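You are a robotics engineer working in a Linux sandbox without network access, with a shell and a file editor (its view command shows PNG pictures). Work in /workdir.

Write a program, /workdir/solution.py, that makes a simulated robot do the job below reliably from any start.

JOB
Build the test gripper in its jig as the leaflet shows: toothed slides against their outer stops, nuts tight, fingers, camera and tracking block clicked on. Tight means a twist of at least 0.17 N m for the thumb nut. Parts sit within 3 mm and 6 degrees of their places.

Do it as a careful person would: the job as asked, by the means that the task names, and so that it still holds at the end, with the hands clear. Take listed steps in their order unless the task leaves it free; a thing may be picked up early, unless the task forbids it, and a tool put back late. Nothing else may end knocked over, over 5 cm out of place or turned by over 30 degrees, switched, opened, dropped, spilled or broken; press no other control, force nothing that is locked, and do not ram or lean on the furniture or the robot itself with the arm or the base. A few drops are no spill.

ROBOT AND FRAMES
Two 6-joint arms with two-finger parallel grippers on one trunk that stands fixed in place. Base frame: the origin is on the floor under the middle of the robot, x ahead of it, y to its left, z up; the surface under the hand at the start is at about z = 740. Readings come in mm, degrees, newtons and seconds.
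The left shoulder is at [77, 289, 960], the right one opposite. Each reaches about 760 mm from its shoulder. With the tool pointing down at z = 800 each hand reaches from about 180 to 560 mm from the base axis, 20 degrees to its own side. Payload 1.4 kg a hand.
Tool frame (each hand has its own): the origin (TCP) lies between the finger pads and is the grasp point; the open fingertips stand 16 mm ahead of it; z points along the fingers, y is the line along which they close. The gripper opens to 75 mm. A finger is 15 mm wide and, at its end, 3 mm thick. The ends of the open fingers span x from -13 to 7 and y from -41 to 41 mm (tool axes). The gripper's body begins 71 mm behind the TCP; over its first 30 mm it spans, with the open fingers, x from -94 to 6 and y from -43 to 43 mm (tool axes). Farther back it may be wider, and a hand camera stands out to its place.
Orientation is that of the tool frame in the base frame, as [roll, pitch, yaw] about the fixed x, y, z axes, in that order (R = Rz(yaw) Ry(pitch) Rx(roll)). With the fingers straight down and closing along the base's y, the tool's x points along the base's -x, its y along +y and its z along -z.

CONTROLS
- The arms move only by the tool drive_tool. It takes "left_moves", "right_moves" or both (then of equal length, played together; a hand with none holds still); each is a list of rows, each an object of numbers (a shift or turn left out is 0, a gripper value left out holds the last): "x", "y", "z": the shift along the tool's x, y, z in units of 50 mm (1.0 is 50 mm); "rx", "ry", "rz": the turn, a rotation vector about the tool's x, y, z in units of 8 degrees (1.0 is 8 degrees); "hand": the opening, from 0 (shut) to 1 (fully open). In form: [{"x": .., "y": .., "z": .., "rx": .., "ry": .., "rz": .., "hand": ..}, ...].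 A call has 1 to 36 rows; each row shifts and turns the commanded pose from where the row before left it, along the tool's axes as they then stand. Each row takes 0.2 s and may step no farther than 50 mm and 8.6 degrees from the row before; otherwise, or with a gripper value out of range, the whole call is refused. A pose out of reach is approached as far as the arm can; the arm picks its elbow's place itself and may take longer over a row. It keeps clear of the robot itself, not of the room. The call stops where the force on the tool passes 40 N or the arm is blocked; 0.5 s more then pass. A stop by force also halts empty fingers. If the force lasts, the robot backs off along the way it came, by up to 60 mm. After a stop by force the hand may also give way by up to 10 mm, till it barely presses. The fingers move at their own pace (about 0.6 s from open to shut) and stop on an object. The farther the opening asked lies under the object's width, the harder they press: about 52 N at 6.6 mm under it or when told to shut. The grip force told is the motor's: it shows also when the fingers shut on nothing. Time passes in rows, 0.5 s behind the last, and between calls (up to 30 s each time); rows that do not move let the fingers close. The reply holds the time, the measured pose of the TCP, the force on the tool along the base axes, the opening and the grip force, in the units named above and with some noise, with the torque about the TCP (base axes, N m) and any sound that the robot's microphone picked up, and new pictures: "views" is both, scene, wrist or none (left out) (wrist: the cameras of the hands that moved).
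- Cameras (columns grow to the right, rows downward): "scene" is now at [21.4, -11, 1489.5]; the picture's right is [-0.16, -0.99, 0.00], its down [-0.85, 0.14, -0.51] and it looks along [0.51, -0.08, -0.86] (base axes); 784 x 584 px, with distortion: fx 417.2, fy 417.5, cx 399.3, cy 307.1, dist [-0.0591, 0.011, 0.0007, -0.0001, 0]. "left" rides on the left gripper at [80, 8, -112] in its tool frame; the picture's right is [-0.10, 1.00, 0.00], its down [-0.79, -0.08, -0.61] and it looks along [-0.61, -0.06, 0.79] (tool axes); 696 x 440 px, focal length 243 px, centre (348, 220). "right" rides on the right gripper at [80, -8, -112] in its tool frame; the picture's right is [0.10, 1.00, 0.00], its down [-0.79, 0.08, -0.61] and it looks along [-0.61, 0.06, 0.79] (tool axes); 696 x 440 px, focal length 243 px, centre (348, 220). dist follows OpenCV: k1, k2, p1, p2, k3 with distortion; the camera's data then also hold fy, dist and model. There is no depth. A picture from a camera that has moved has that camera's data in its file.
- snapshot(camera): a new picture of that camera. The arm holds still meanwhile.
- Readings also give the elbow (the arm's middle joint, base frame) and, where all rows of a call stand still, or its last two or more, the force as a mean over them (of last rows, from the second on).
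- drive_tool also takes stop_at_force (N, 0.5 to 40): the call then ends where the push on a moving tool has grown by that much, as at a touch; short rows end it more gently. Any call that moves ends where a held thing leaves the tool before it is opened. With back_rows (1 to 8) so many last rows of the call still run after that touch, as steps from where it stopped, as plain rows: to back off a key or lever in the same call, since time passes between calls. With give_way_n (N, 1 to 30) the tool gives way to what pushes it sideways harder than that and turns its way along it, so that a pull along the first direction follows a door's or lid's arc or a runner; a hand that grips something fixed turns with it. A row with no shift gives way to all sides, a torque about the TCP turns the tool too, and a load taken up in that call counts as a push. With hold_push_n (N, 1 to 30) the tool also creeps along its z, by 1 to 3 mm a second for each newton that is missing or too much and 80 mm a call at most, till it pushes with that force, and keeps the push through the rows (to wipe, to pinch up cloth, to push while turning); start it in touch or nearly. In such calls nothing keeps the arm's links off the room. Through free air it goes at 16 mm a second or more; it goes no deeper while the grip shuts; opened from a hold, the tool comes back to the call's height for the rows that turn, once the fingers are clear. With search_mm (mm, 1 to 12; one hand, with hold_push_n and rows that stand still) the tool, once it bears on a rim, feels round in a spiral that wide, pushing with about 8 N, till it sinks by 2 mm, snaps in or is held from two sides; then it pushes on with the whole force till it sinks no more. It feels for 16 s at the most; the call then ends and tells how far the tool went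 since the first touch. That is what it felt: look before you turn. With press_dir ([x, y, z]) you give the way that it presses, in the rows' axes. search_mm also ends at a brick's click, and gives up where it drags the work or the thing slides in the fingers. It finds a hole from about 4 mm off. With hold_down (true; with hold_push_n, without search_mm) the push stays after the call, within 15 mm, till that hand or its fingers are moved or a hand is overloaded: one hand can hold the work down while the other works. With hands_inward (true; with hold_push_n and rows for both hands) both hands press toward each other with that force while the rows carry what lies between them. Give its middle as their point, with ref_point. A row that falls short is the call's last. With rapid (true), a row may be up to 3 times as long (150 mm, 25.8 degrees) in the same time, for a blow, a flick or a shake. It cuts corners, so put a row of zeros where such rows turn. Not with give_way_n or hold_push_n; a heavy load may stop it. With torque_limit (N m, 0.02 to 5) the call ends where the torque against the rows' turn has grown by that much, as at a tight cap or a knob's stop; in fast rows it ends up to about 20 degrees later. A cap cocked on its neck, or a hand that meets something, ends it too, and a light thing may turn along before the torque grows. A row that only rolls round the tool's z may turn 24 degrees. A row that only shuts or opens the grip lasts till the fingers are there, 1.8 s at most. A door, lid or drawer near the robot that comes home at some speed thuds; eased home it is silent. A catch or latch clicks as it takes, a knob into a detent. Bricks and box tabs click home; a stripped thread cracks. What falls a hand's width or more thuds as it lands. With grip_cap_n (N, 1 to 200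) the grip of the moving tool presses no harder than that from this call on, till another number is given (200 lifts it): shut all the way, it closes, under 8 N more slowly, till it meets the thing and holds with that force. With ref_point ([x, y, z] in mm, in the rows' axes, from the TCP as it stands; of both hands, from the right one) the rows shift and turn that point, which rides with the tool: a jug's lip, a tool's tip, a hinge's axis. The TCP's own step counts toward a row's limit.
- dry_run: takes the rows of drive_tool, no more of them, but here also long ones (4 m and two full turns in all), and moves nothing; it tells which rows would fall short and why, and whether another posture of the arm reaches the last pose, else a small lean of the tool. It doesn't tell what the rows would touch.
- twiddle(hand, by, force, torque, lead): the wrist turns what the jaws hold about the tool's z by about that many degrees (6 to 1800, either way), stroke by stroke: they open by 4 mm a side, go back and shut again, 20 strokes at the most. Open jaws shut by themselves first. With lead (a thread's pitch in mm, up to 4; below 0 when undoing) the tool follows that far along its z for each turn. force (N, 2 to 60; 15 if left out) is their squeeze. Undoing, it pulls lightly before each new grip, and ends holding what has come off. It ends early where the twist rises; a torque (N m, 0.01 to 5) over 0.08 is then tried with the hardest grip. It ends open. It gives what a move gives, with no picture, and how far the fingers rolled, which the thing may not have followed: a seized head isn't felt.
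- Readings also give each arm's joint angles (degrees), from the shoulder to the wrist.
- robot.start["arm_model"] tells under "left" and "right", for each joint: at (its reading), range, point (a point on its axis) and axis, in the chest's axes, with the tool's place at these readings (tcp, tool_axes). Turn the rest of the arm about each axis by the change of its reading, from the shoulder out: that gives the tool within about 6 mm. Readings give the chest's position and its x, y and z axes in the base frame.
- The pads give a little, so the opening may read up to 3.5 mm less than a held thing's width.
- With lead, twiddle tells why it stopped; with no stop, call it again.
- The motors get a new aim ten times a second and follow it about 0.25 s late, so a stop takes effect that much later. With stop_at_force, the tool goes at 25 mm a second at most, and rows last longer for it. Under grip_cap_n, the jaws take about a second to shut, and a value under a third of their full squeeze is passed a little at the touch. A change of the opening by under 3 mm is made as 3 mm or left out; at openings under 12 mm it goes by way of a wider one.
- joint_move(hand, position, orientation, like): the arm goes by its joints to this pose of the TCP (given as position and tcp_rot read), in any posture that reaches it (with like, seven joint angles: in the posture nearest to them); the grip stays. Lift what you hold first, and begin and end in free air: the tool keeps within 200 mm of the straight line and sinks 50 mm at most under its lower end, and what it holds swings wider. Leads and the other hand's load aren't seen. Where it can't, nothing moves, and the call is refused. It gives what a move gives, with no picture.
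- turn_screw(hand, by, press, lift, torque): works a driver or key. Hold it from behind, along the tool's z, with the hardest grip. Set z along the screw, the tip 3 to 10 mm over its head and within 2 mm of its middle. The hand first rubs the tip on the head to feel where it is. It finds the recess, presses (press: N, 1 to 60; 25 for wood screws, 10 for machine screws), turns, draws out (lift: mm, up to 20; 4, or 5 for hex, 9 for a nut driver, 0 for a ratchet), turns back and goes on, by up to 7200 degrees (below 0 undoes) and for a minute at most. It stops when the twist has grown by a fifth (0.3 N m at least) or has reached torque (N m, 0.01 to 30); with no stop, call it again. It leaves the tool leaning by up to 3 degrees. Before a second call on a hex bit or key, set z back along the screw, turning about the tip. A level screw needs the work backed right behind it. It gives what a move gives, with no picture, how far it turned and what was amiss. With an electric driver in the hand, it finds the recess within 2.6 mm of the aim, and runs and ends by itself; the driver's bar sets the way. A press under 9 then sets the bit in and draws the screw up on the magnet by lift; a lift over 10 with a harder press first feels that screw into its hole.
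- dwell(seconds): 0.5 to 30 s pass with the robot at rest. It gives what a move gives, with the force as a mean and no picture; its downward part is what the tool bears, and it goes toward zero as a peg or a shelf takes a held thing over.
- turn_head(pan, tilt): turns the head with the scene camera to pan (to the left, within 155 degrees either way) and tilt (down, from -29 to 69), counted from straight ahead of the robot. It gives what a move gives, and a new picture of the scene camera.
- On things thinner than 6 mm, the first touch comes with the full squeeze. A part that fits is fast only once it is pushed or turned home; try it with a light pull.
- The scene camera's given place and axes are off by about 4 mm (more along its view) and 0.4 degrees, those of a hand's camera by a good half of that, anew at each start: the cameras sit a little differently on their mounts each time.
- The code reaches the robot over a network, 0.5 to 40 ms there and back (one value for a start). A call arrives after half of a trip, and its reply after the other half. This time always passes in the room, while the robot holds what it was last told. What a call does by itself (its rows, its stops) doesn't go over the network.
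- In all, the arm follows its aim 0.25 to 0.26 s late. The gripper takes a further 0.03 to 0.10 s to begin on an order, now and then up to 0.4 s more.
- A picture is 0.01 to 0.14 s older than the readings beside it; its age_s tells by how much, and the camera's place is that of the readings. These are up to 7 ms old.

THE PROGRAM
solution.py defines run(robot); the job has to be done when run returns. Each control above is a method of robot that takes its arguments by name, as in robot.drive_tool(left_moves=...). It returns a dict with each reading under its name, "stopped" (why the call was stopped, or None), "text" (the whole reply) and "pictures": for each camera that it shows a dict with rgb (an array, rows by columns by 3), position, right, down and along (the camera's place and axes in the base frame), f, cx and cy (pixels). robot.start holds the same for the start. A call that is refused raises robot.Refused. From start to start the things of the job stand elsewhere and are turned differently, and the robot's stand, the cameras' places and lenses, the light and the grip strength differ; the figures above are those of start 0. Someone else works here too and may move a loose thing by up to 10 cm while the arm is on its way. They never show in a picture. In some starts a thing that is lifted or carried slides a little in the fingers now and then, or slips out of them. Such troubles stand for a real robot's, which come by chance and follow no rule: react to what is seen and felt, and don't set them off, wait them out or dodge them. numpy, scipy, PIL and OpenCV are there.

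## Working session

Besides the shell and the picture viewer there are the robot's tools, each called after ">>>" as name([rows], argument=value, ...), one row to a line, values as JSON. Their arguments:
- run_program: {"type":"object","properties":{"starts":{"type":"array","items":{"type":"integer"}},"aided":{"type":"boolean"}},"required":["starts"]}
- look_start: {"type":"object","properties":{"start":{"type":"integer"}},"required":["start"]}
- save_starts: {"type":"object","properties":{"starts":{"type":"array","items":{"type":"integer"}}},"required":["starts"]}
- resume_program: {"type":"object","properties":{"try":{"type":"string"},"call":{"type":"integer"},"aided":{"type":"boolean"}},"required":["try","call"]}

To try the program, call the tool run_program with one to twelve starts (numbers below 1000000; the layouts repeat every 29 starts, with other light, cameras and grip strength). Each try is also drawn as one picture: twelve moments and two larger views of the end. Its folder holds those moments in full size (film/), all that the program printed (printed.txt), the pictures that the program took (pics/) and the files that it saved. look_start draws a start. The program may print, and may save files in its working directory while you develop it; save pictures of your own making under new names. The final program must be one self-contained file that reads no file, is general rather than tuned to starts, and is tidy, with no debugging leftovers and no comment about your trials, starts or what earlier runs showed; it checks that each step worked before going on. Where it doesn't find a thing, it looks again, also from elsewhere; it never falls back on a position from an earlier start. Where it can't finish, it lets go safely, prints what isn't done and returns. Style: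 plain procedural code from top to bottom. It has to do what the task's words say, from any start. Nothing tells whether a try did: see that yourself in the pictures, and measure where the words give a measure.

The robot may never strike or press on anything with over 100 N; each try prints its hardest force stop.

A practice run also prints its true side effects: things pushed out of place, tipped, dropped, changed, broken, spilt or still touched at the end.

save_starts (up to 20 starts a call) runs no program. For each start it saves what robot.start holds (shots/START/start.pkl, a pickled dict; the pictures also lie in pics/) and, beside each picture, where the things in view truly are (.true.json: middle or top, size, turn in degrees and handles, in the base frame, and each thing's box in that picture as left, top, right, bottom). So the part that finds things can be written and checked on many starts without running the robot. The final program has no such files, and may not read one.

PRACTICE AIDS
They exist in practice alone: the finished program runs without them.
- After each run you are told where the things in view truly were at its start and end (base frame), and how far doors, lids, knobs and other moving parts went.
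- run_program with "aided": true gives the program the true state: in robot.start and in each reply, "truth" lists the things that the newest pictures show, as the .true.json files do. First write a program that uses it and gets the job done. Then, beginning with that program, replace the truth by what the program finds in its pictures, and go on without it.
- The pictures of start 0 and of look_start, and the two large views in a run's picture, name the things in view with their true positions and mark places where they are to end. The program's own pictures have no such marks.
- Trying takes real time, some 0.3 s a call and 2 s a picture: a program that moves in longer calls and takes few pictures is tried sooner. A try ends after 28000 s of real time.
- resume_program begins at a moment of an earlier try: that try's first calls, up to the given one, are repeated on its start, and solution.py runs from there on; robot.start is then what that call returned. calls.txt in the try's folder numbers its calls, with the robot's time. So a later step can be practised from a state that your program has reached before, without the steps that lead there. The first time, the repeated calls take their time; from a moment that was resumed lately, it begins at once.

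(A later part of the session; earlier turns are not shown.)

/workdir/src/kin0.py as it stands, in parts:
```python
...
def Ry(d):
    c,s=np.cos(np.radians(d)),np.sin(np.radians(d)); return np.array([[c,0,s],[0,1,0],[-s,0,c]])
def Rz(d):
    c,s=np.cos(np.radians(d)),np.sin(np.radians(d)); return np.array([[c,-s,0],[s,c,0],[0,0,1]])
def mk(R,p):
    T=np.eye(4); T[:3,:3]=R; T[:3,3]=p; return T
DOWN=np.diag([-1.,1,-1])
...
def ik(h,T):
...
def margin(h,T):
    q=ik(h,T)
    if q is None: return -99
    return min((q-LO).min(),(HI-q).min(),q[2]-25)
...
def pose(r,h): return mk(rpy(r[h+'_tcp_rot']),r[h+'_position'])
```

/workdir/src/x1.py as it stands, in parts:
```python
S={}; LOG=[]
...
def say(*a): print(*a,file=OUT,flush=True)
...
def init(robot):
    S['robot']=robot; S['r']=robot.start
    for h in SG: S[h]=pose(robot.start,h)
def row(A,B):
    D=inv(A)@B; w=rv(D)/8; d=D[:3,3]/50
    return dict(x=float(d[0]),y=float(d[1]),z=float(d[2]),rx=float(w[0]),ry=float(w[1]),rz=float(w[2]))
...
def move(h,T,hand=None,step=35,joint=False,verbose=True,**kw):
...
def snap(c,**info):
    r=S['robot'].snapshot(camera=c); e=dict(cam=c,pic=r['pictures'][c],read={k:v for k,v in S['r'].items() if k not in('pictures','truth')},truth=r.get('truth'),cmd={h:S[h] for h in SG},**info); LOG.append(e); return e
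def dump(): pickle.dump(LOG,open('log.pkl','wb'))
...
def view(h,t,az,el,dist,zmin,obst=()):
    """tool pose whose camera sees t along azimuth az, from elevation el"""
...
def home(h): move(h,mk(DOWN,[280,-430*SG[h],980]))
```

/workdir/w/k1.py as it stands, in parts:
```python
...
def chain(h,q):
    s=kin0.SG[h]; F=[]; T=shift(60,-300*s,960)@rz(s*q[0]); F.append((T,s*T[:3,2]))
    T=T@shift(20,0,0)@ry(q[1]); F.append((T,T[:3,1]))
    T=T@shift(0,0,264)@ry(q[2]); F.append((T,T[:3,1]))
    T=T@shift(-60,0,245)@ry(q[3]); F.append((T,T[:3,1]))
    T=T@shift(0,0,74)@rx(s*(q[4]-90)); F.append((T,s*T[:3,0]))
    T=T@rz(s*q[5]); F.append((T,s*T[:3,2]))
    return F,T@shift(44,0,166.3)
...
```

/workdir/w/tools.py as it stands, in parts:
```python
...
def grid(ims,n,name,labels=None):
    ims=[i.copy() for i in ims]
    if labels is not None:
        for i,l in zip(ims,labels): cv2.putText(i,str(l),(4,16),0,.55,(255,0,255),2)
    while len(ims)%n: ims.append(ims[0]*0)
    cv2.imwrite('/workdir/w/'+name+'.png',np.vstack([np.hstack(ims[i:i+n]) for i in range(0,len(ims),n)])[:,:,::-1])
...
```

View /workdir/w/a.png

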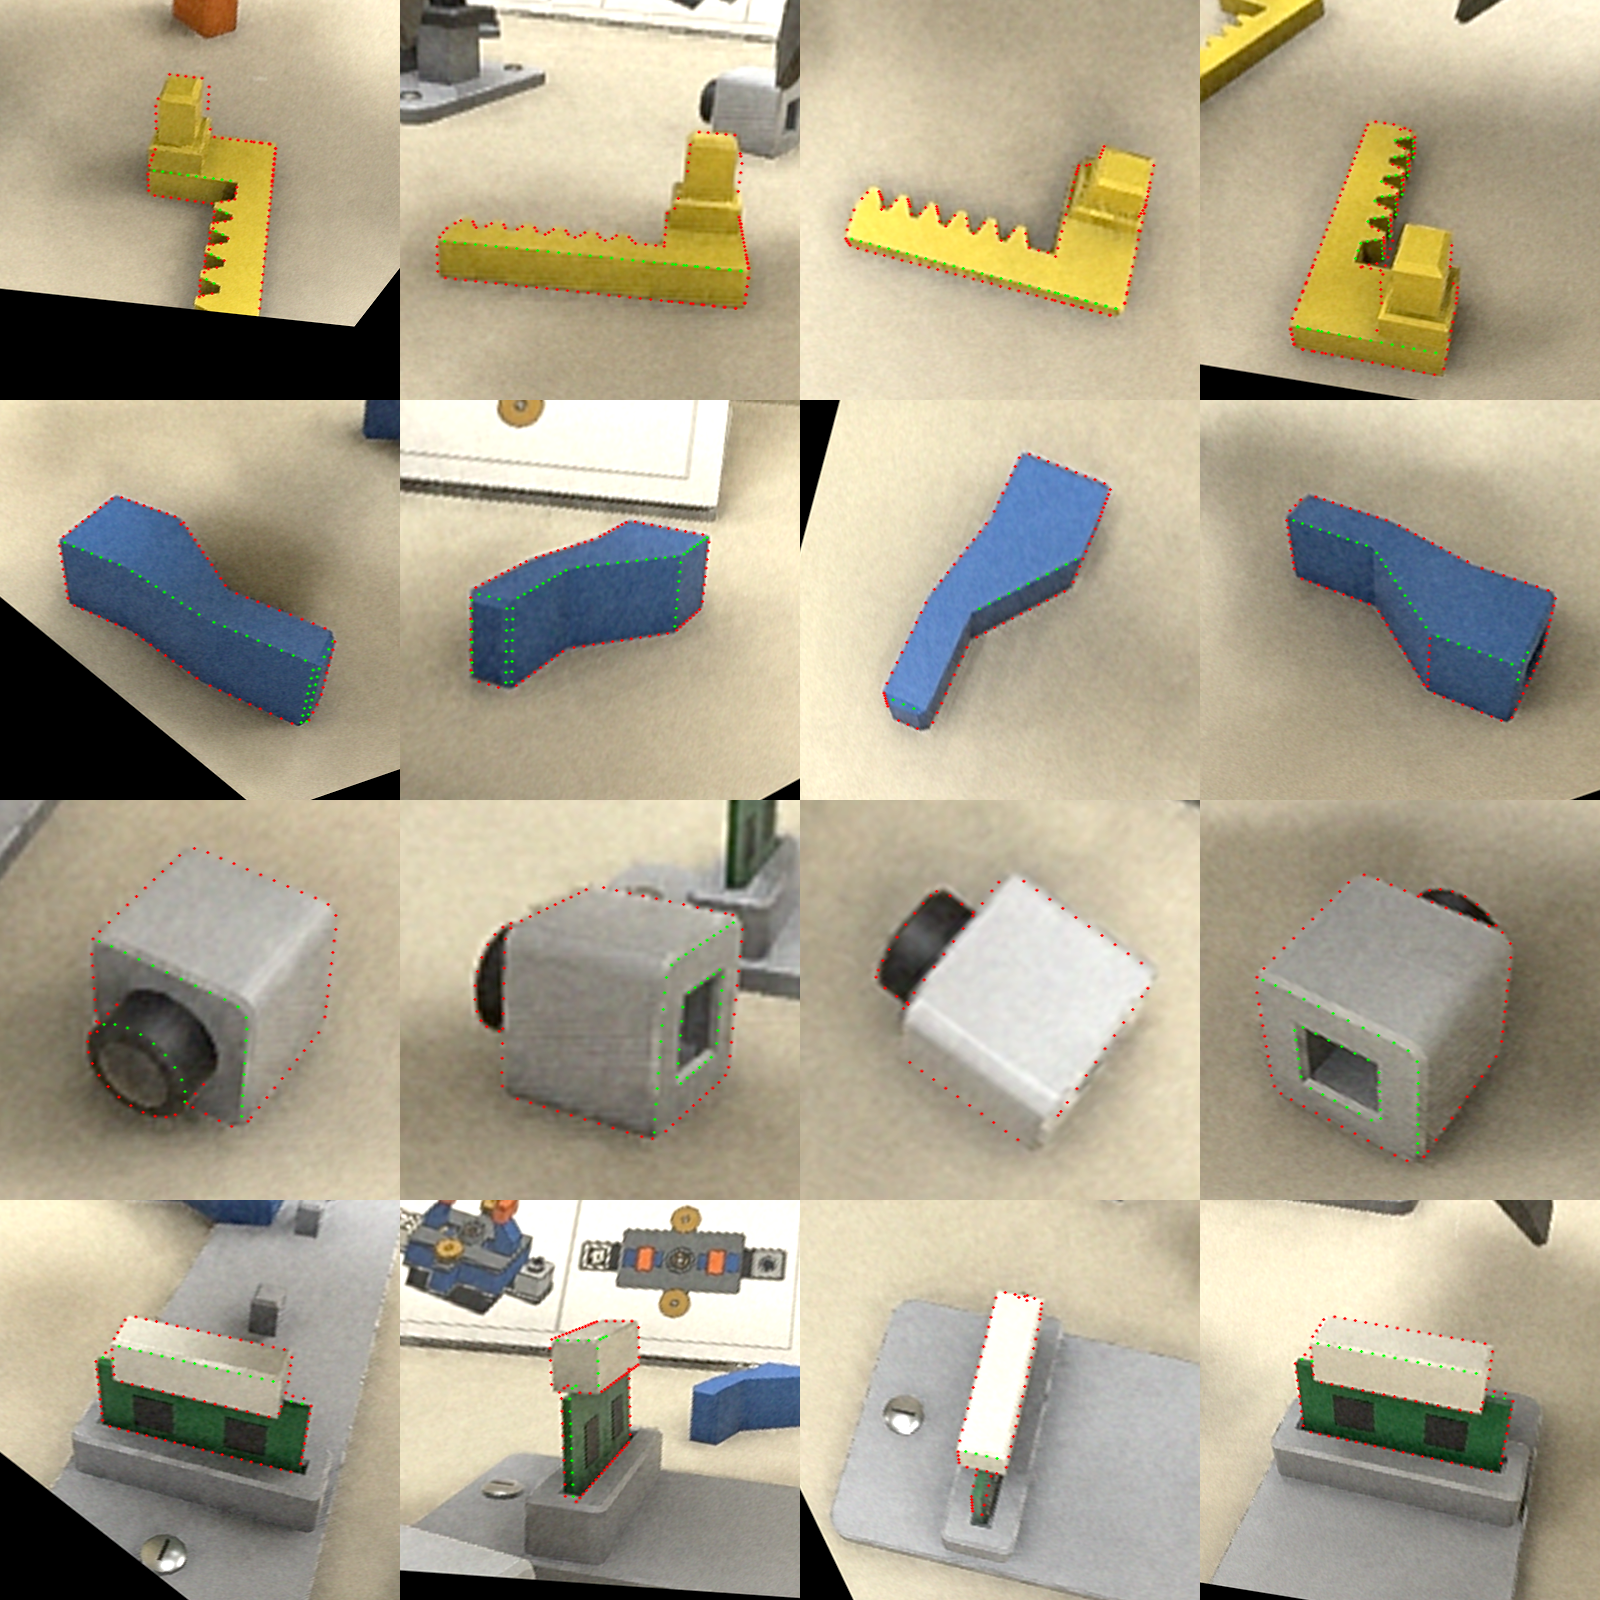

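```bash
cd /workdir
cd w && cat > g1.py <<'E'
from mfit import *
S1=pickle.load(open('S1.pkl','rb'))
W=[o for o in S1 if o['tg'] in('hand','own')]
print([(o['tg'],o['h'],o['w']) for o in W])
ims=[(255*np.clip(o['pic']['rgb']/255*2.2,0,1)**.7).astype('uint8') for o in W]
tools.grid([ims[k] for k in(0,1,2,3,4,5,7,9)],2,'a')
E
python g1.py
```

```text
[('hand', 'left', 75.0), ('own', 'right', 75.0), ('hand', 'left', 75.0), ('own', 'right', 0.0), ('hand', 'left', 75.0), ('own', 'right', 0.0), ('hand', 'left', 75.0), ('own', 'right', 74.9), ('hand', 'left', 75.0), ('own', 'right', 74.9)]
```

View /workdir/w/a.png

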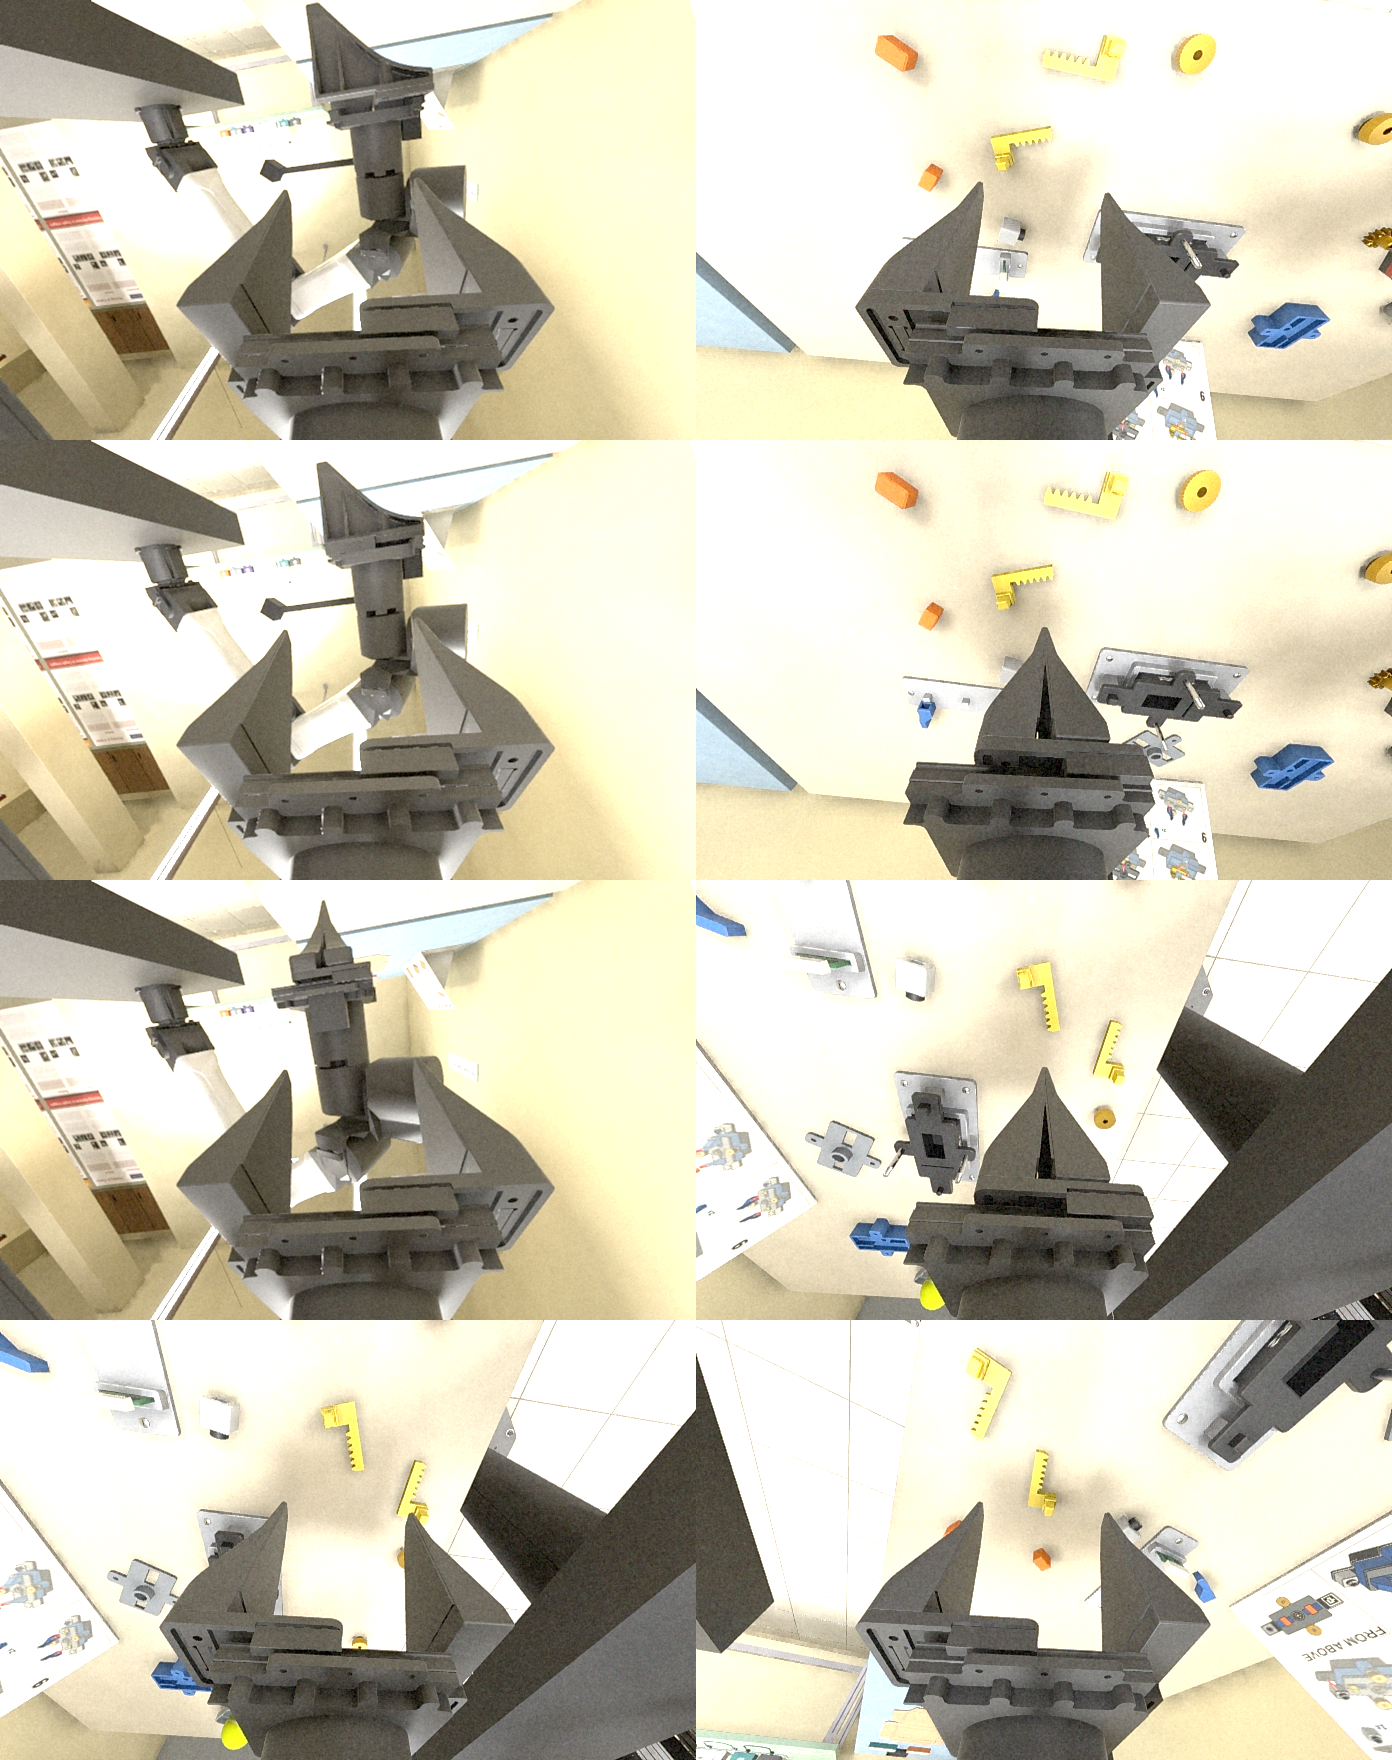

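```bash
cd /workdir && cat > src/e4.py <<'E'
def run(robot):
    init(robot)
    home('left'); home('right')
    for pan,tilt in((0,25),(-35,25),(35,25)):
        r=robot.turn_head(pan=pan,tilt=tilt); LOG.append(dict(cam='scene',pic=r['pictures']['scene'],tg='wall'))
    robot.turn_head(pan=0,tilt=59)
    # left camera reads the sign
    T=view('left',(900,60,1100),0,0,420,900)
    if T is not None: move('left',T); snap('left',tg='sign'); home('left')
    # gripper views
    c=np.array([400,-120,960.])
    for hand in(1.,0.):
      for pitch,roll in((20,0),(20,90),(20,-90),(20,45),(20,-45),(70,0),(70,90)):
        R=Rz(25)@Ry(-pitch)@DOWN@Rz(roll); T=mk(R,c-R@[-20,0,-35])
        if margin('right',T)<2: say('skip',pitch,roll); continue
        move('right',T,hand=hand)
        if hand==1. and pitch==20 and roll==0:
            V=view('left',c,-65,10,235,800); say(V); move('left',V)
        robot.dwell(seconds=.8); S['r']=robot.dwell(seconds=.5)
        snap('left',tg='hand'); snap('right',tg='own')
    home('left')
    h='right'
    KP=np.array([80,80,80,10,10,10.])
    for pitch in(10,35):
        R=Rz(0)@Ry(-pitch)@DOWN
        P=np.array([430,-380,0.])
        move(h,mk(R,P+[0,0,850]),hand=0.); move(h,mk(R,P+[0,0,772]))
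        for z in list(range(768,744,-2))+list(range(742,700,-4))+[710,720,730,740,750,760,770]:
            T=mk(R,P+[0,0,z]); rows=[row(S[h],T)]
            r=robot.drive_tool(right_moves=rows); S[h]=T; S['r']=r
            M=pose(r,h); say(pitch,z,'pos',M[:3,3].round(1),'dq',(ik(h,T)-ik(h,M)).round(2),'F',r[h+'_ft_force'],r[h+'_wrist_torque'],r['stopped'])
            snap(h,tg='press',pitch=pitch,z=z)
            if r['stopped']: say(r['text']); S[h]=M; break
        move(h,mk(R,P+[0,0,850]))
    dump()
E
cat src/kin0.py src/x1.py src/e4.py > solution.py
```

```text
(no output)
```

>>> run_program(starts=[1])

```text
start 1: the program ran to its end; ended at 151 s after 183 calls; force stops 1, the hardest at 41 N; side effects: none; picture: runs/009_start1/film.png
truly, at the start (base frame, mm): servo motor middle [469.0, 337.0, 766.0], turned 31.0 degrees; driver card middle [565.0, -164.0, 762.0], turned -90.0 degrees; guide deck middle [630.0, 305.0, 752.0], turned -179.0 degrees; brass pinion middle [438.0, 280.0, 749.0], turned -162.0 degrees; toothed slide middle [308.0, -115.0, 753.0], turned 87.0 degrees; toothed slide middle [389.0, -154.0, 753.0], turned -72.0 degrees; slotted cover middle [636.0, 80.0, 748.0], turned 60.0 degrees; rubber fingertip middle [327.0, -257.0, 749.0], turned 153.0 degrees; rubber fingertip middle [436.0, -248.0, 749.0], turned 61.0 degrees; thumb nut middle [325.0, 151.0, 748.0], turned 24.0 degrees; gripper finger middle [656.0, -189.0, 748.0], turned -105.0 degrees; thumb nut middle [297.0, -32.0, 748.0], turned 36.0 degrees; gripper finger middle [603.0, -277.0, 751.0], turned 89.0 degrees; wrist camera middle [495.0, -158.0, 752.0], turned 62.0 degrees; tracking block middle [439.0, 457.0, 752.0], turned -127.0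 degrees; gripper housing middle [495.0, 30.0, 779.0], turned -90.0 degrees
truly, at the end (base frame, mm): servo motor middle [469.0, 337.0, 766.0], turned 31.0 degrees; driver card middle [565.0, -164.0, 762.0], turned -90.0 degrees; guide deck middle [630.0, 305.0, 752.0], turned -179.0 degrees; brass pinion middle [438.0, 280.0, 749.0], turned -162.0 degrees; toothed slide middle [308.0, -115.0, 753.0], turned 87.0 degrees; toothed slide middle [389.0, -154.0, 753.0], turned -72.0 degrees; slotted cover middle [636.0, 80.0, 748.0], turned 60.0 degrees; rubber fingertip middle [327.0, -257.0, 749.0], turned 153.0 degrees; rubber fingertip middle [436.0, -248.0, 749.0], turned 61.0 degrees; thumb nut middle [325.0, 151.0, 748.0], turned 24.0 degrees; gripper finger middle [656.0, -189.0, 748.0], turned -105.0 degrees; thumb nut middle [297.0, -32.0, 748.0], turned 36.0 degrees; gripper finger middle [603.0, -277.0, 751.0], turned 89.0 degrees; wrist camera middle [495.0, -158.0, 752.0], turned 62.0 degrees; tracking block middle [439.0, 457.0, 752.0], turned -127.0 degrees; tennis ball middle [547.0, 480.0, 777.0], turned -121.0 degrees
```

```bash
cd /workdir && grep -v "^right t\|^left t" runs/009_start1/out.txt | cut -c1-200; cd w; cat > g2.py <<'E'
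from tools import *
L=pickle.load(open('../runs/009_start1/log.pkl','rb'))
ims=[cv2.resize(e['pic']['rgb'],(784,584)) for e in L if e['tg'] in('wall','sign')]
grid(ims,2,'a')
E
python g2.py
```

```text
[[-4.48805166e-01  8.48776764e-01  2.79556663e-01  3.62618076e+02]
 [ 3.35092216e-01  4.49851994e-01 -8.27856504e-01 -3.33794718e+01]
 [-8.28424487e-01 -2.77869013e-01 -4.86314385e-01  1.01483702e+03]
 [ 0.00000000e+00  0.00000000e+00  0.00000000e+00  1.00000000e+00]]
10 768 pos [ 431.3 -380.6  771.9] dq [ 0.11  0.34  0.51 -0.77  0.09 -0.19] F [-0.7, -0.2, 0.5] [0.0, 0.02, 0.02] None
10 766 pos [ 431.8 -381.   770.5] dq [ 0.13  0.48  0.43 -0.61  0.03 -0.18] F [0.2, -0.7, 0.2] [0.02, 0.04, -0.01] None
10 764 pos [ 430.8 -380.4  767.6] dq [ 0.06  0.48  0.17 -0.44 -0.   -0.24] F [-1.6, 0.5, -0.2] [0.0, 0.03, 0.0] None
10 762 pos [ 430.5 -380.1  765.1] dq [ 0.05  0.32  0.31 -0.65  0.06 -0.24] F [-1.1, 0.2, 0.0] [0.0, 0.02, 0.0] None
10 760 pos [ 430.9 -380.2  763.6] dq [ 0.06  0.4   0.33 -0.64  0.08 -0.24] F [0.2, 0.4, 1.5] [0.02, -0.04, 0.02] None
10 758 pos [ 431.6 -379.9  760.9] dq [-0.04  0.28  0.33 -0.41 -0.   -0.24] F [-1.9, 0.5, 0.8] [0.01, 0.07, 0.01] None
10 756 pos [ 431.6 -380.3  758.7] dq [ 0.02  0.25  0.34 -0.38 -0.01 -0.28] F [0.3, 0.1, 0.9] [0.0, 0.06, -0.01] None
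10 754 pos [ 431.7 -379.9  757.3] dq [-0.04  0.33  0.36 -0.49 -0.02 -0.34] F [0.9, 0.1, 0.8] [-0.03, 0.0, 0.01] None
10 752 pos [ 431.6 -380.   756.8] dq [-0.02  0.56  0.39 -0.74  0.   -0.23] F [0.4, 0.0, 1.9] [-0.01, 0.04, -0.03] None
10 750 pos [ 431.6 -379.7  756.7] dq [-0.07  0.84  0.42 -1.06 -0.01 -0.27] F [-2.6, 0.0, 4.4] [-0.01, 0.01, 0.0] None
10 748 pos [ 431.6 -380.1  756.7] dq [ 0.    1.18  0.38 -1.26  0.03 -0.21] F [-1.4, 0.1, 4.1] [0.01, 0.05, 0.04] None
10 746 pos [ 431.5 -380.5  756.6] dq [ 0.05  1.39  0.55 -1.74 -0.   -0.25] F [-0.9, 0.3, 6.0] [-0.03, 0.01, 0.01] None
10 742 pos [ 431.6 -380.4  756. ] dq [ 0.04  1.88  0.65 -2.33 -0.01 -0.27] F [-2.3, 0.1, 8.3] [0.03, 0.06, 0.0] None
10 738 pos [ 431.9 -379.5  755.9] dq [-0.09  2.51  0.64 -2.85  0.01 -0.3 ] F [-0.7, 1.2, 9.1] [0.02, 0.12, 0.06] None
10 734 pos [ 431.7 -380.   755.6] dq [-0.03  3.02  0.8  -3.61  0.   -0.23] F [-3.8, 0.5, 12.3] [0.0, 0.02, 0.01] None
10 730 pos [ 431.5 -380.5  755.4] dq [ 0.05  3.61  0.82 -4.23 -0.   -0.25] F [-4.3, 1.4, 14.9] [-0.01, 0.05, 0.01] None
10 726 pos [ 431.6 -381.3  755.2] dq [ 0.17  4.16  0.94 -4.89  0.   -0.23] F [-2.7, 2.9, 17.2] [-0.04, 0.1, 0.03] None
10 722 pos [ 431.5 -381.5  754.8] dq [ 0.19  4.66  1.07 -5.62 -0.02 -0.21] F [-5.2, 1.6, 19.9] [0.01, 0.15, -0.03] None
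10 718 pos [ 431.6 -380.9  754.7] dq [ 0.1   5.28  1.07 -6.25 -0.01 -0.2 ] F [-5.7, 1.3, 21.3] [0.02, 0.16, 0.02] None
10 714 pos [ 431.9 -381.6  754.5] dq [ 0.19  5.82  1.2  -6.91 -0.02 -0.21] F [-8.7, 1.9, 24.6] [0.02, 0.15, -0.02] None
10 710 pos [ 431.6 -381.   754.1] dq [ 0.09  6.26  1.43 -7.89 -0.08 -0.2 ] F [-5.4, 0.8, 25.9] [0.04, 0.14, -0.01] None
10 706 pos [ 431.6 -381.2  753.9] dq [ 0.11  6.81  1.54 -8.64 -0.09 -0.18] F [-6.8, 2.5, 29.2] [0.02, 0.17, 0.0] None
10 702 pos [ 431.6 -382.   753.7] dq [ 0.2   7.2   1.94 -9.72 -0.15 -0.18] F [-6.9, 2.9, 29.8] [0.01, 0.21, 0.0] None
10 710 pos [ 431.8 -380.7  754.4] dq [ 0.01  6.    2.01 -8.59 -0.17 -0.27] F [-3.8, 1.7, 25.1] [0.01, 0.19, 0.0] None
10 720 pos [ 432.1 -379.8  755.2] dq [-0.16  4.66  1.78 -6.8  -0.24 -0.34] F [-1.5, 0.1, 19.8] [0.02, 0.18, 0.03] None
10 730 pos [ 431.9 -380.4  755.8] dq [-0.06  3.2   1.7  -5.27 -0.24 -0.35] F [0.2, 0.7, 13.8] [0.04, 0.13, -0.03] None
10 740 pos [ 431.5 -381.5  756.5] dq [ 0.12  1.96  1.25 -3.38 -0.18 -0.27] F [3.1, 0.2, 8.2] [0.03, 0.14, -0.03] None
10 750 pos [ 431.8 -380.5  757.1] dq [-0.02  0.64  0.92 -1.62 -0.17 -0.31] F [1.1, -0.1, 3.0] [0.0, 0.02, -0.04] None
10 760 pos [ 431.6 -380.2  757.7] dq [-0.06 -0.64  0.52  0.06 -0.18 -0.35] F [1.6, -0.5, -0.6] [0.0, -0.02, 0.0] None
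10 770 pos [ 430.5 -380.8  768.8] dq [ 0.07 -0.26  0.12  0.16 -0.14 -0.23] F [1.8, -0.6, -0.2] [-0.01, -0.01, 0.0] None
35 768 pos [ 430.8 -381.   770.4] dq [ 0.08  0.31  0.53 -1.04 -0.04  0.18] F [-0.9, 0.5, 0.2] [0.01, 0.02, -0.02] None
35 766 pos [ 431.  -381.   768.9] dq [ 0.04  0.37  0.68 -1.33 -0.14  0.07] F [-0.1, 0.0, 0.3] [0.02, -0.01, 0.01] None
35 764 pos [ 431.5 -381.   767.3] dq [ 0.06  0.43  0.62 -1.14 -0.03  0.15] F [0.8, -0.9, 0.5] [0.0, 0.02, -0.03] None
35 762 pos [ 431.4 -380.7  765.2] dq [ 0.01  0.44  0.56 -1.09 -0.05  0.11] F [1.1, 0.2, 1.1] [-0.04, 0.01, 0.01] None
35 760 pos [ 431.4 -381.   763.1] dq [ 0.07  0.41  0.58 -1.09 -0.03  0.15] F [0.9, 0.5, 0.7] [-0.03, 0.05, -0.03] None
35 758 pos [ 431.4 -381.5  760.8] dq [ 0.12  0.33  0.69 -1.21 -0.07  0.13] F [-0.6, 0.1, 1.5] [-0.01, 0.04, 0.01] None
35 756 pos [ 431.6 -380.5  759.3] dq [-0.07  0.48  0.45 -0.9  -0.18  0.02] F [1.9, -0.6, -0.2] [0.0, 0.06, -0.01] None
35 754 pos [ 431.9 -380.5  758.1] dq [-0.07  0.63  0.44 -0.93 -0.16  0.01] F [-1.6, -0.1, 2.1] [0.01, 0.03, 0.03] None
35 752 pos [ 431.8 -380.9  758. ] dq [-0.01  1.04  0.46 -1.36 -0.18 -0.03] F [-1.9, 0.7, 4.5] [0.02, 0.03, 0.01] None
35 750 pos [ 431.8 -381.2  757.8] dq [ 0.04  1.42  0.5  -1.79 -0.15  0.01] F [-3.6, 0.1, 7.0] [0.01, 0.05, 0.01] None
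35 748 pos [ 431.9 -381.   757.6] dq [ 0.04  1.82  0.34 -1.85 -0.05  0.07] F [-5.2, -0.8, 10.8] [-0.01, 0.08, 0.0] None
35 746 pos [ 431.8 -381.4  757.5] dq [ 0.1   2.24  0.35 -2.27 -0.08  0.03] F [-5.2, 1.2, 11.9] [0.01, 0.08, 0.03] None
35 742 pos [ 431.5 -381.5  757.3] dq [ 0.19  3.11  0.24 -2.95  0.09  0.1 ] F [-7.8, 1.1, 16.1] [0.02, 0.1, 0.0] None
35 738 pos [ 431.7 -380.9  756.8] dq [ 0.08  3.87  0.25 -3.71  0.03  0.01] F [-10.9, 0.5, 21.7] [-0.03, 0.15, -0.02] None
35 734 pos [ 431.7 -381.1  756.6] dq [ 0.08  4.73  0.12 -4.33 -0.05 -0.01] F [-12.6, 1.6, 24.6] [-0.03, 0.14, 0.07] None
35 730 pos [ 431.8 -381.2  756.1] dq [ 0.09  5.5   0.13 -5.1  -0.04 -0.  ] F [-16.2, 3.1, 29.7] [0.03, 0.18, 0.03] None
35 726 pos [ 431.4 -381.1  755.1] dq [ 0.13  6.22  0.09 -5.92  0.06  0.05] F [-18.1, 2.8, 33.5] [0.04, 0.24, 0.0] None
35 722 pos [ 429.4 -380.6  758. ] dq [ 0.2   7.94  0.02 -8.01  0.19  0.  ] F [-2.0, 0.6, 5.0] [0.0, 0.09, 0.0] stopped in row 1 (right hand): the force on the tool passed its limit at 41 N (the readin
time: 150.0
left_position: [282.7, 428.0, 980.7]
left_tcp_rot: [179.8, 0.5, -179.9]
left_ft_force: [-0.2, -0.2, 0.8]
left_wrist_torque: [0.01, 0.01, -0.03]
left_grip_width: 75.0
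left_grasp_force: 0.1
left_joint angles: [-25.7, 4.6, 0.0, 99.6, 75.3, 89.9, -25.6]
left_elbow: [97.1, 318.1, 1222.9]
right_position: [429.4, -380.6, 758.0]
right_tcp_rot: [179.8, 35.0, 179.8]
right_ft_force: [-2.0, 0.6, 5.0]
right_wrist_torque: [0.0, 0.09, 0.0]
right_grip_width: 0.2
right_grasp_force: 0.2
right_joint angles: [-14.6, 27.9, 0.0, 133.4, -15.3, 81.6, -11.9]
right_elbow: [198.9, -336.0, 1192.9]
right joints allow a turn about the tool's z of: [130.0, -110.0]
chest position: [0.0, 0.0, 959.9]
chest axes: [[1.0, 0.0001, 0.0001], [-0.0001, 1.0, -0.0001], [-0.0001, 0.0001, 1.0]]
head pan, tilt: [0.0, 58.9]
stops so far: 1, the hardest at 41 N
stopped in row 1 (right hand): the force on the tool passed its limit at 41 N (the readings are from after the stop); the commanded pose is now the measured one
```

View /workdir/w/a.png

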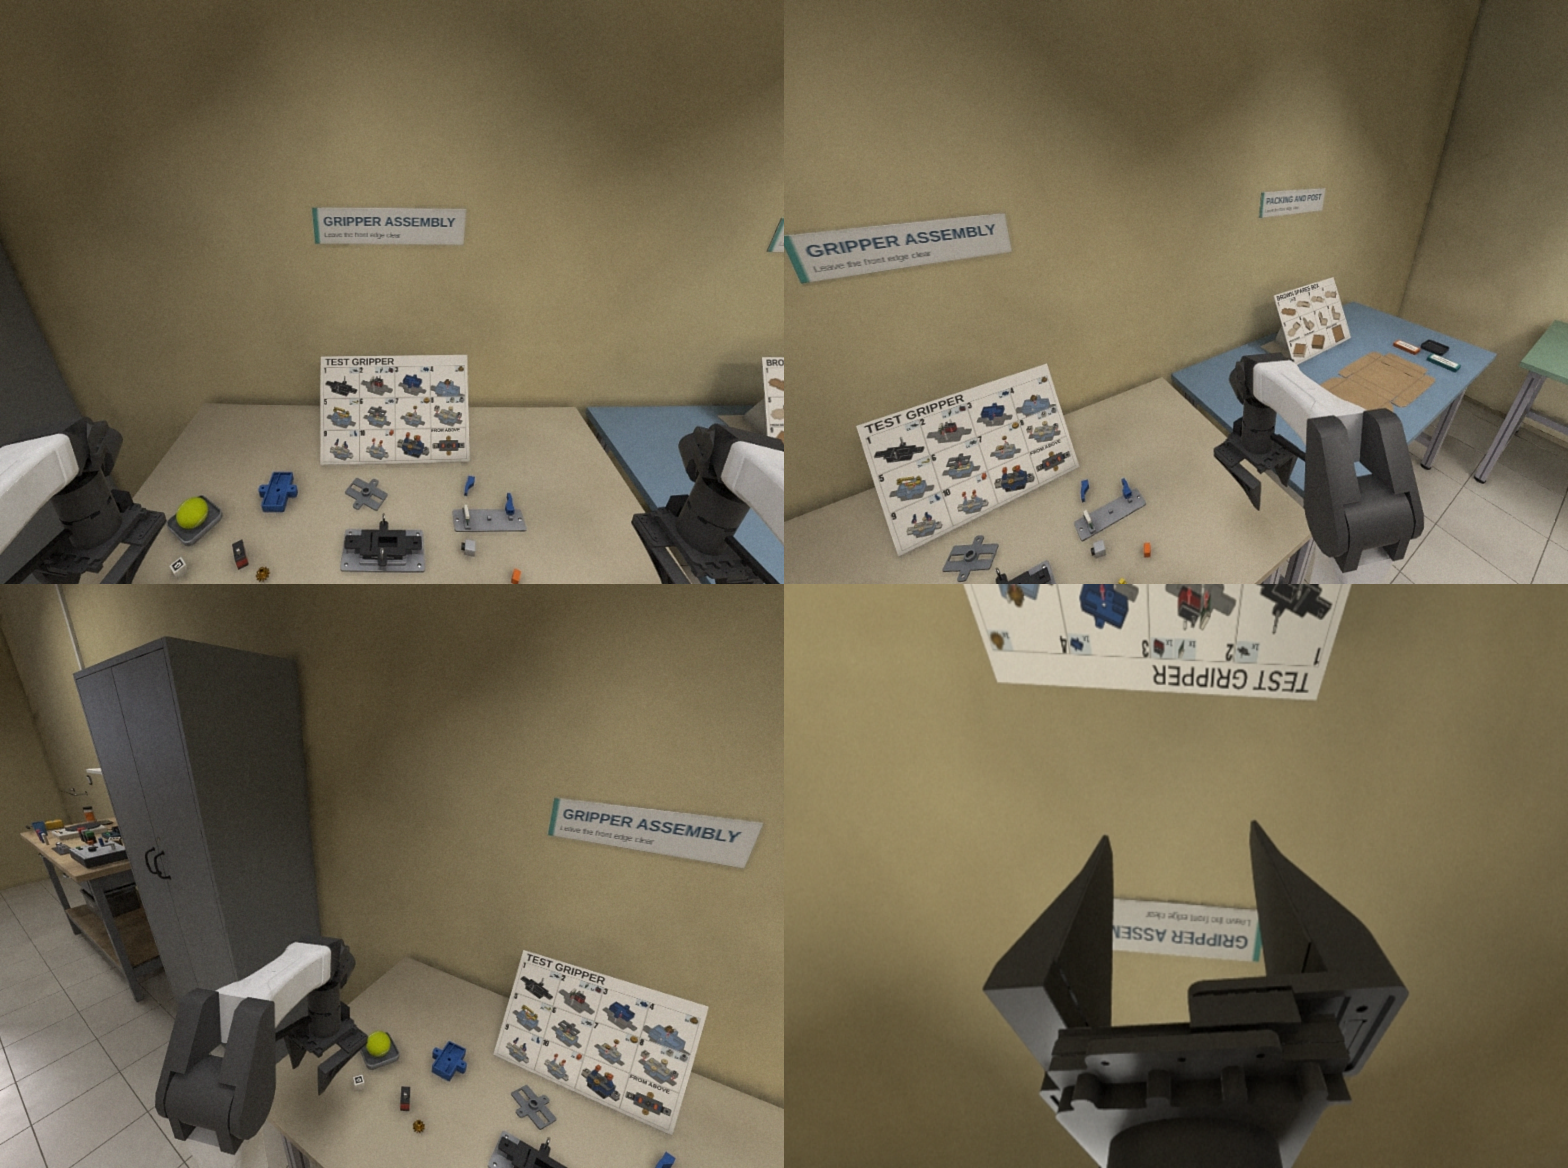

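```bash
cd /workdir/w; cat > g3.py <<'E'
from mfit import *
import kin0,k1
L=pickle.load(open('../runs/009_start1/log.pkl','rb'))
def jac(h,q):
    F,T=k1.chain(h,q); return np.array([np.r_[np.cross(a,T[:3,3]-f[:3,3])/1000,a] for f,a in F]).T
D=[];Tq=[]
for e in L:
    if e['tg']!='press' or e['read']['stopped']: continue
    q=kin0.ik('right',kin0.pose(e['read'],'right')); dq=kin0.ik('right',e['cmd']['right'])-q
    t=-jac('right',q).T@np.r_[e['read']['right_ft_force'],e['read']['right_wrist_torque']]
    D.append(np.radians(dq)); Tq.append(t)
    if e['z'] in(768,760,750,730,702,726): print(e['pitch'],e['z'],q.round(1),dq,t)
D=np.array(D);Tq=np.array(Tq)
for j in range(6): print(j,np.polyfit(D[:,j],Tq[:,j],1))
ims=[(255*np.clip(e['pic']['rgb']/255*1.8,0,1)**.7).astype('uint8')[:300,150:550] for e in L if e['tg']=='hand']
tools.grid(ims,4,'a',list(range(len(ims))))
E
python g3.py
```

```text
10 768 [-11.9  37.5 103.6  29.   87.9 -11.4] [ 0.11  0.34  0.51 -0.77  0.09 -0.19] [ 0.11  0.04 -0.18 -0.18 -0.06  0.03]
10 760 [-11.8  38.5 104.2  27.4  87.9 -11.3] [ 0.06  0.4   0.33 -0.64  0.08 -0.24] [-0.18  0.6   0.37  0.06  0.1  -0.  ]
10 750 [-11.7  39.5 104.4  26.1  88.  -11.3] [-0.07  0.84  0.42 -1.06 -0.01 -0.27] [ 0.21  1.06 -0.2  -0.63 -0.11  0.  ]
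10 730 [-11.8  39.7 104.4  25.9  88.  -11.3] [ 0.05  3.61  0.82 -4.23 -0.   -0.25] [-0.18  4.4   0.97 -1.16  0.02 -0.05]
10 726 [-11.9  39.8 104.3  25.9  88.  -11.3] [ 0.17  4.16  0.94 -4.89  0.   -0.23] [-0.89  5.45  1.88 -0.89  0.28 -0.09]
10 702 [-12.   40.6 103.3  26.9  88.1 -11.4] [ 0.2   7.2   1.94 -9.72 -0.15 -0.18] [-0.51  9.02  2.43 -2.12  0.1  -0.13]
10 730 [-11.7  40.1 103.5  26.9  88.2 -11.2] [-0.06  3.2   1.7  -5.27 -0.24 -0.35] [-0.25  4.85  2.51 -0.17  0.08 -0.07]
10 750 [-11.7  39.7 103.9  26.7  88.1 -11.3] [-0.02  0.64  0.92 -1.62 -0.17 -0.31] [-0.01  1.28  1.    0.24  0.   -0.03]
10 760 [-11.7  39.6 104.   26.7  88.2 -11.2] [-0.06 -0.64  0.52  0.06 -0.18 -0.35] [ 0.06  0.14  0.58  0.43 -0.02  0.02]
35 768 [-14.5  25.5 132.5 -12.   81.8 -12.1] [ 0.08  0.31  0.53 -1.04 -0.04  0.18] [-0.09 -0.14 -0.4  -0.22  0.05 -0.04]
35 760 [-14.5  27.1 132.7 -13.8  81.8 -12.1] [ 0.07  0.41  0.58 -1.09 -0.03  0.15] [-0.23  0.36  0.45  0.19  0.07 -0.03]
35 750 [-14.5  28.2 132.9 -15.4  81.9 -11.9] [ 0.04  1.42  0.5  -1.79 -0.15  0.01] [ 0.25  1.76  0.07 -0.14 -0.02 -0.  ]
35 730 [-14.5  28.5 133.4 -16.5  81.8 -11.9] [ 0.09  5.5   0.13 -5.1  -0.04 -0.  ] [ 0.13  7.16 -0.4  -0.83  0.32 -0.12]
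35 726 [-14.6  28.7 133.4 -16.6  81.7 -12. ] [ 0.13  6.22  0.09 -5.92  0.06  0.05] [ 0.43  8.08 -0.38 -0.92  0.24 -0.14]
0 [-12.58   0.01]
1 [74.81 -0.07]
2 [101.49  -0.49]
3 [12.62  0.21]
4 [2.   0.02]
5 [ 0.41 -0.02]
```

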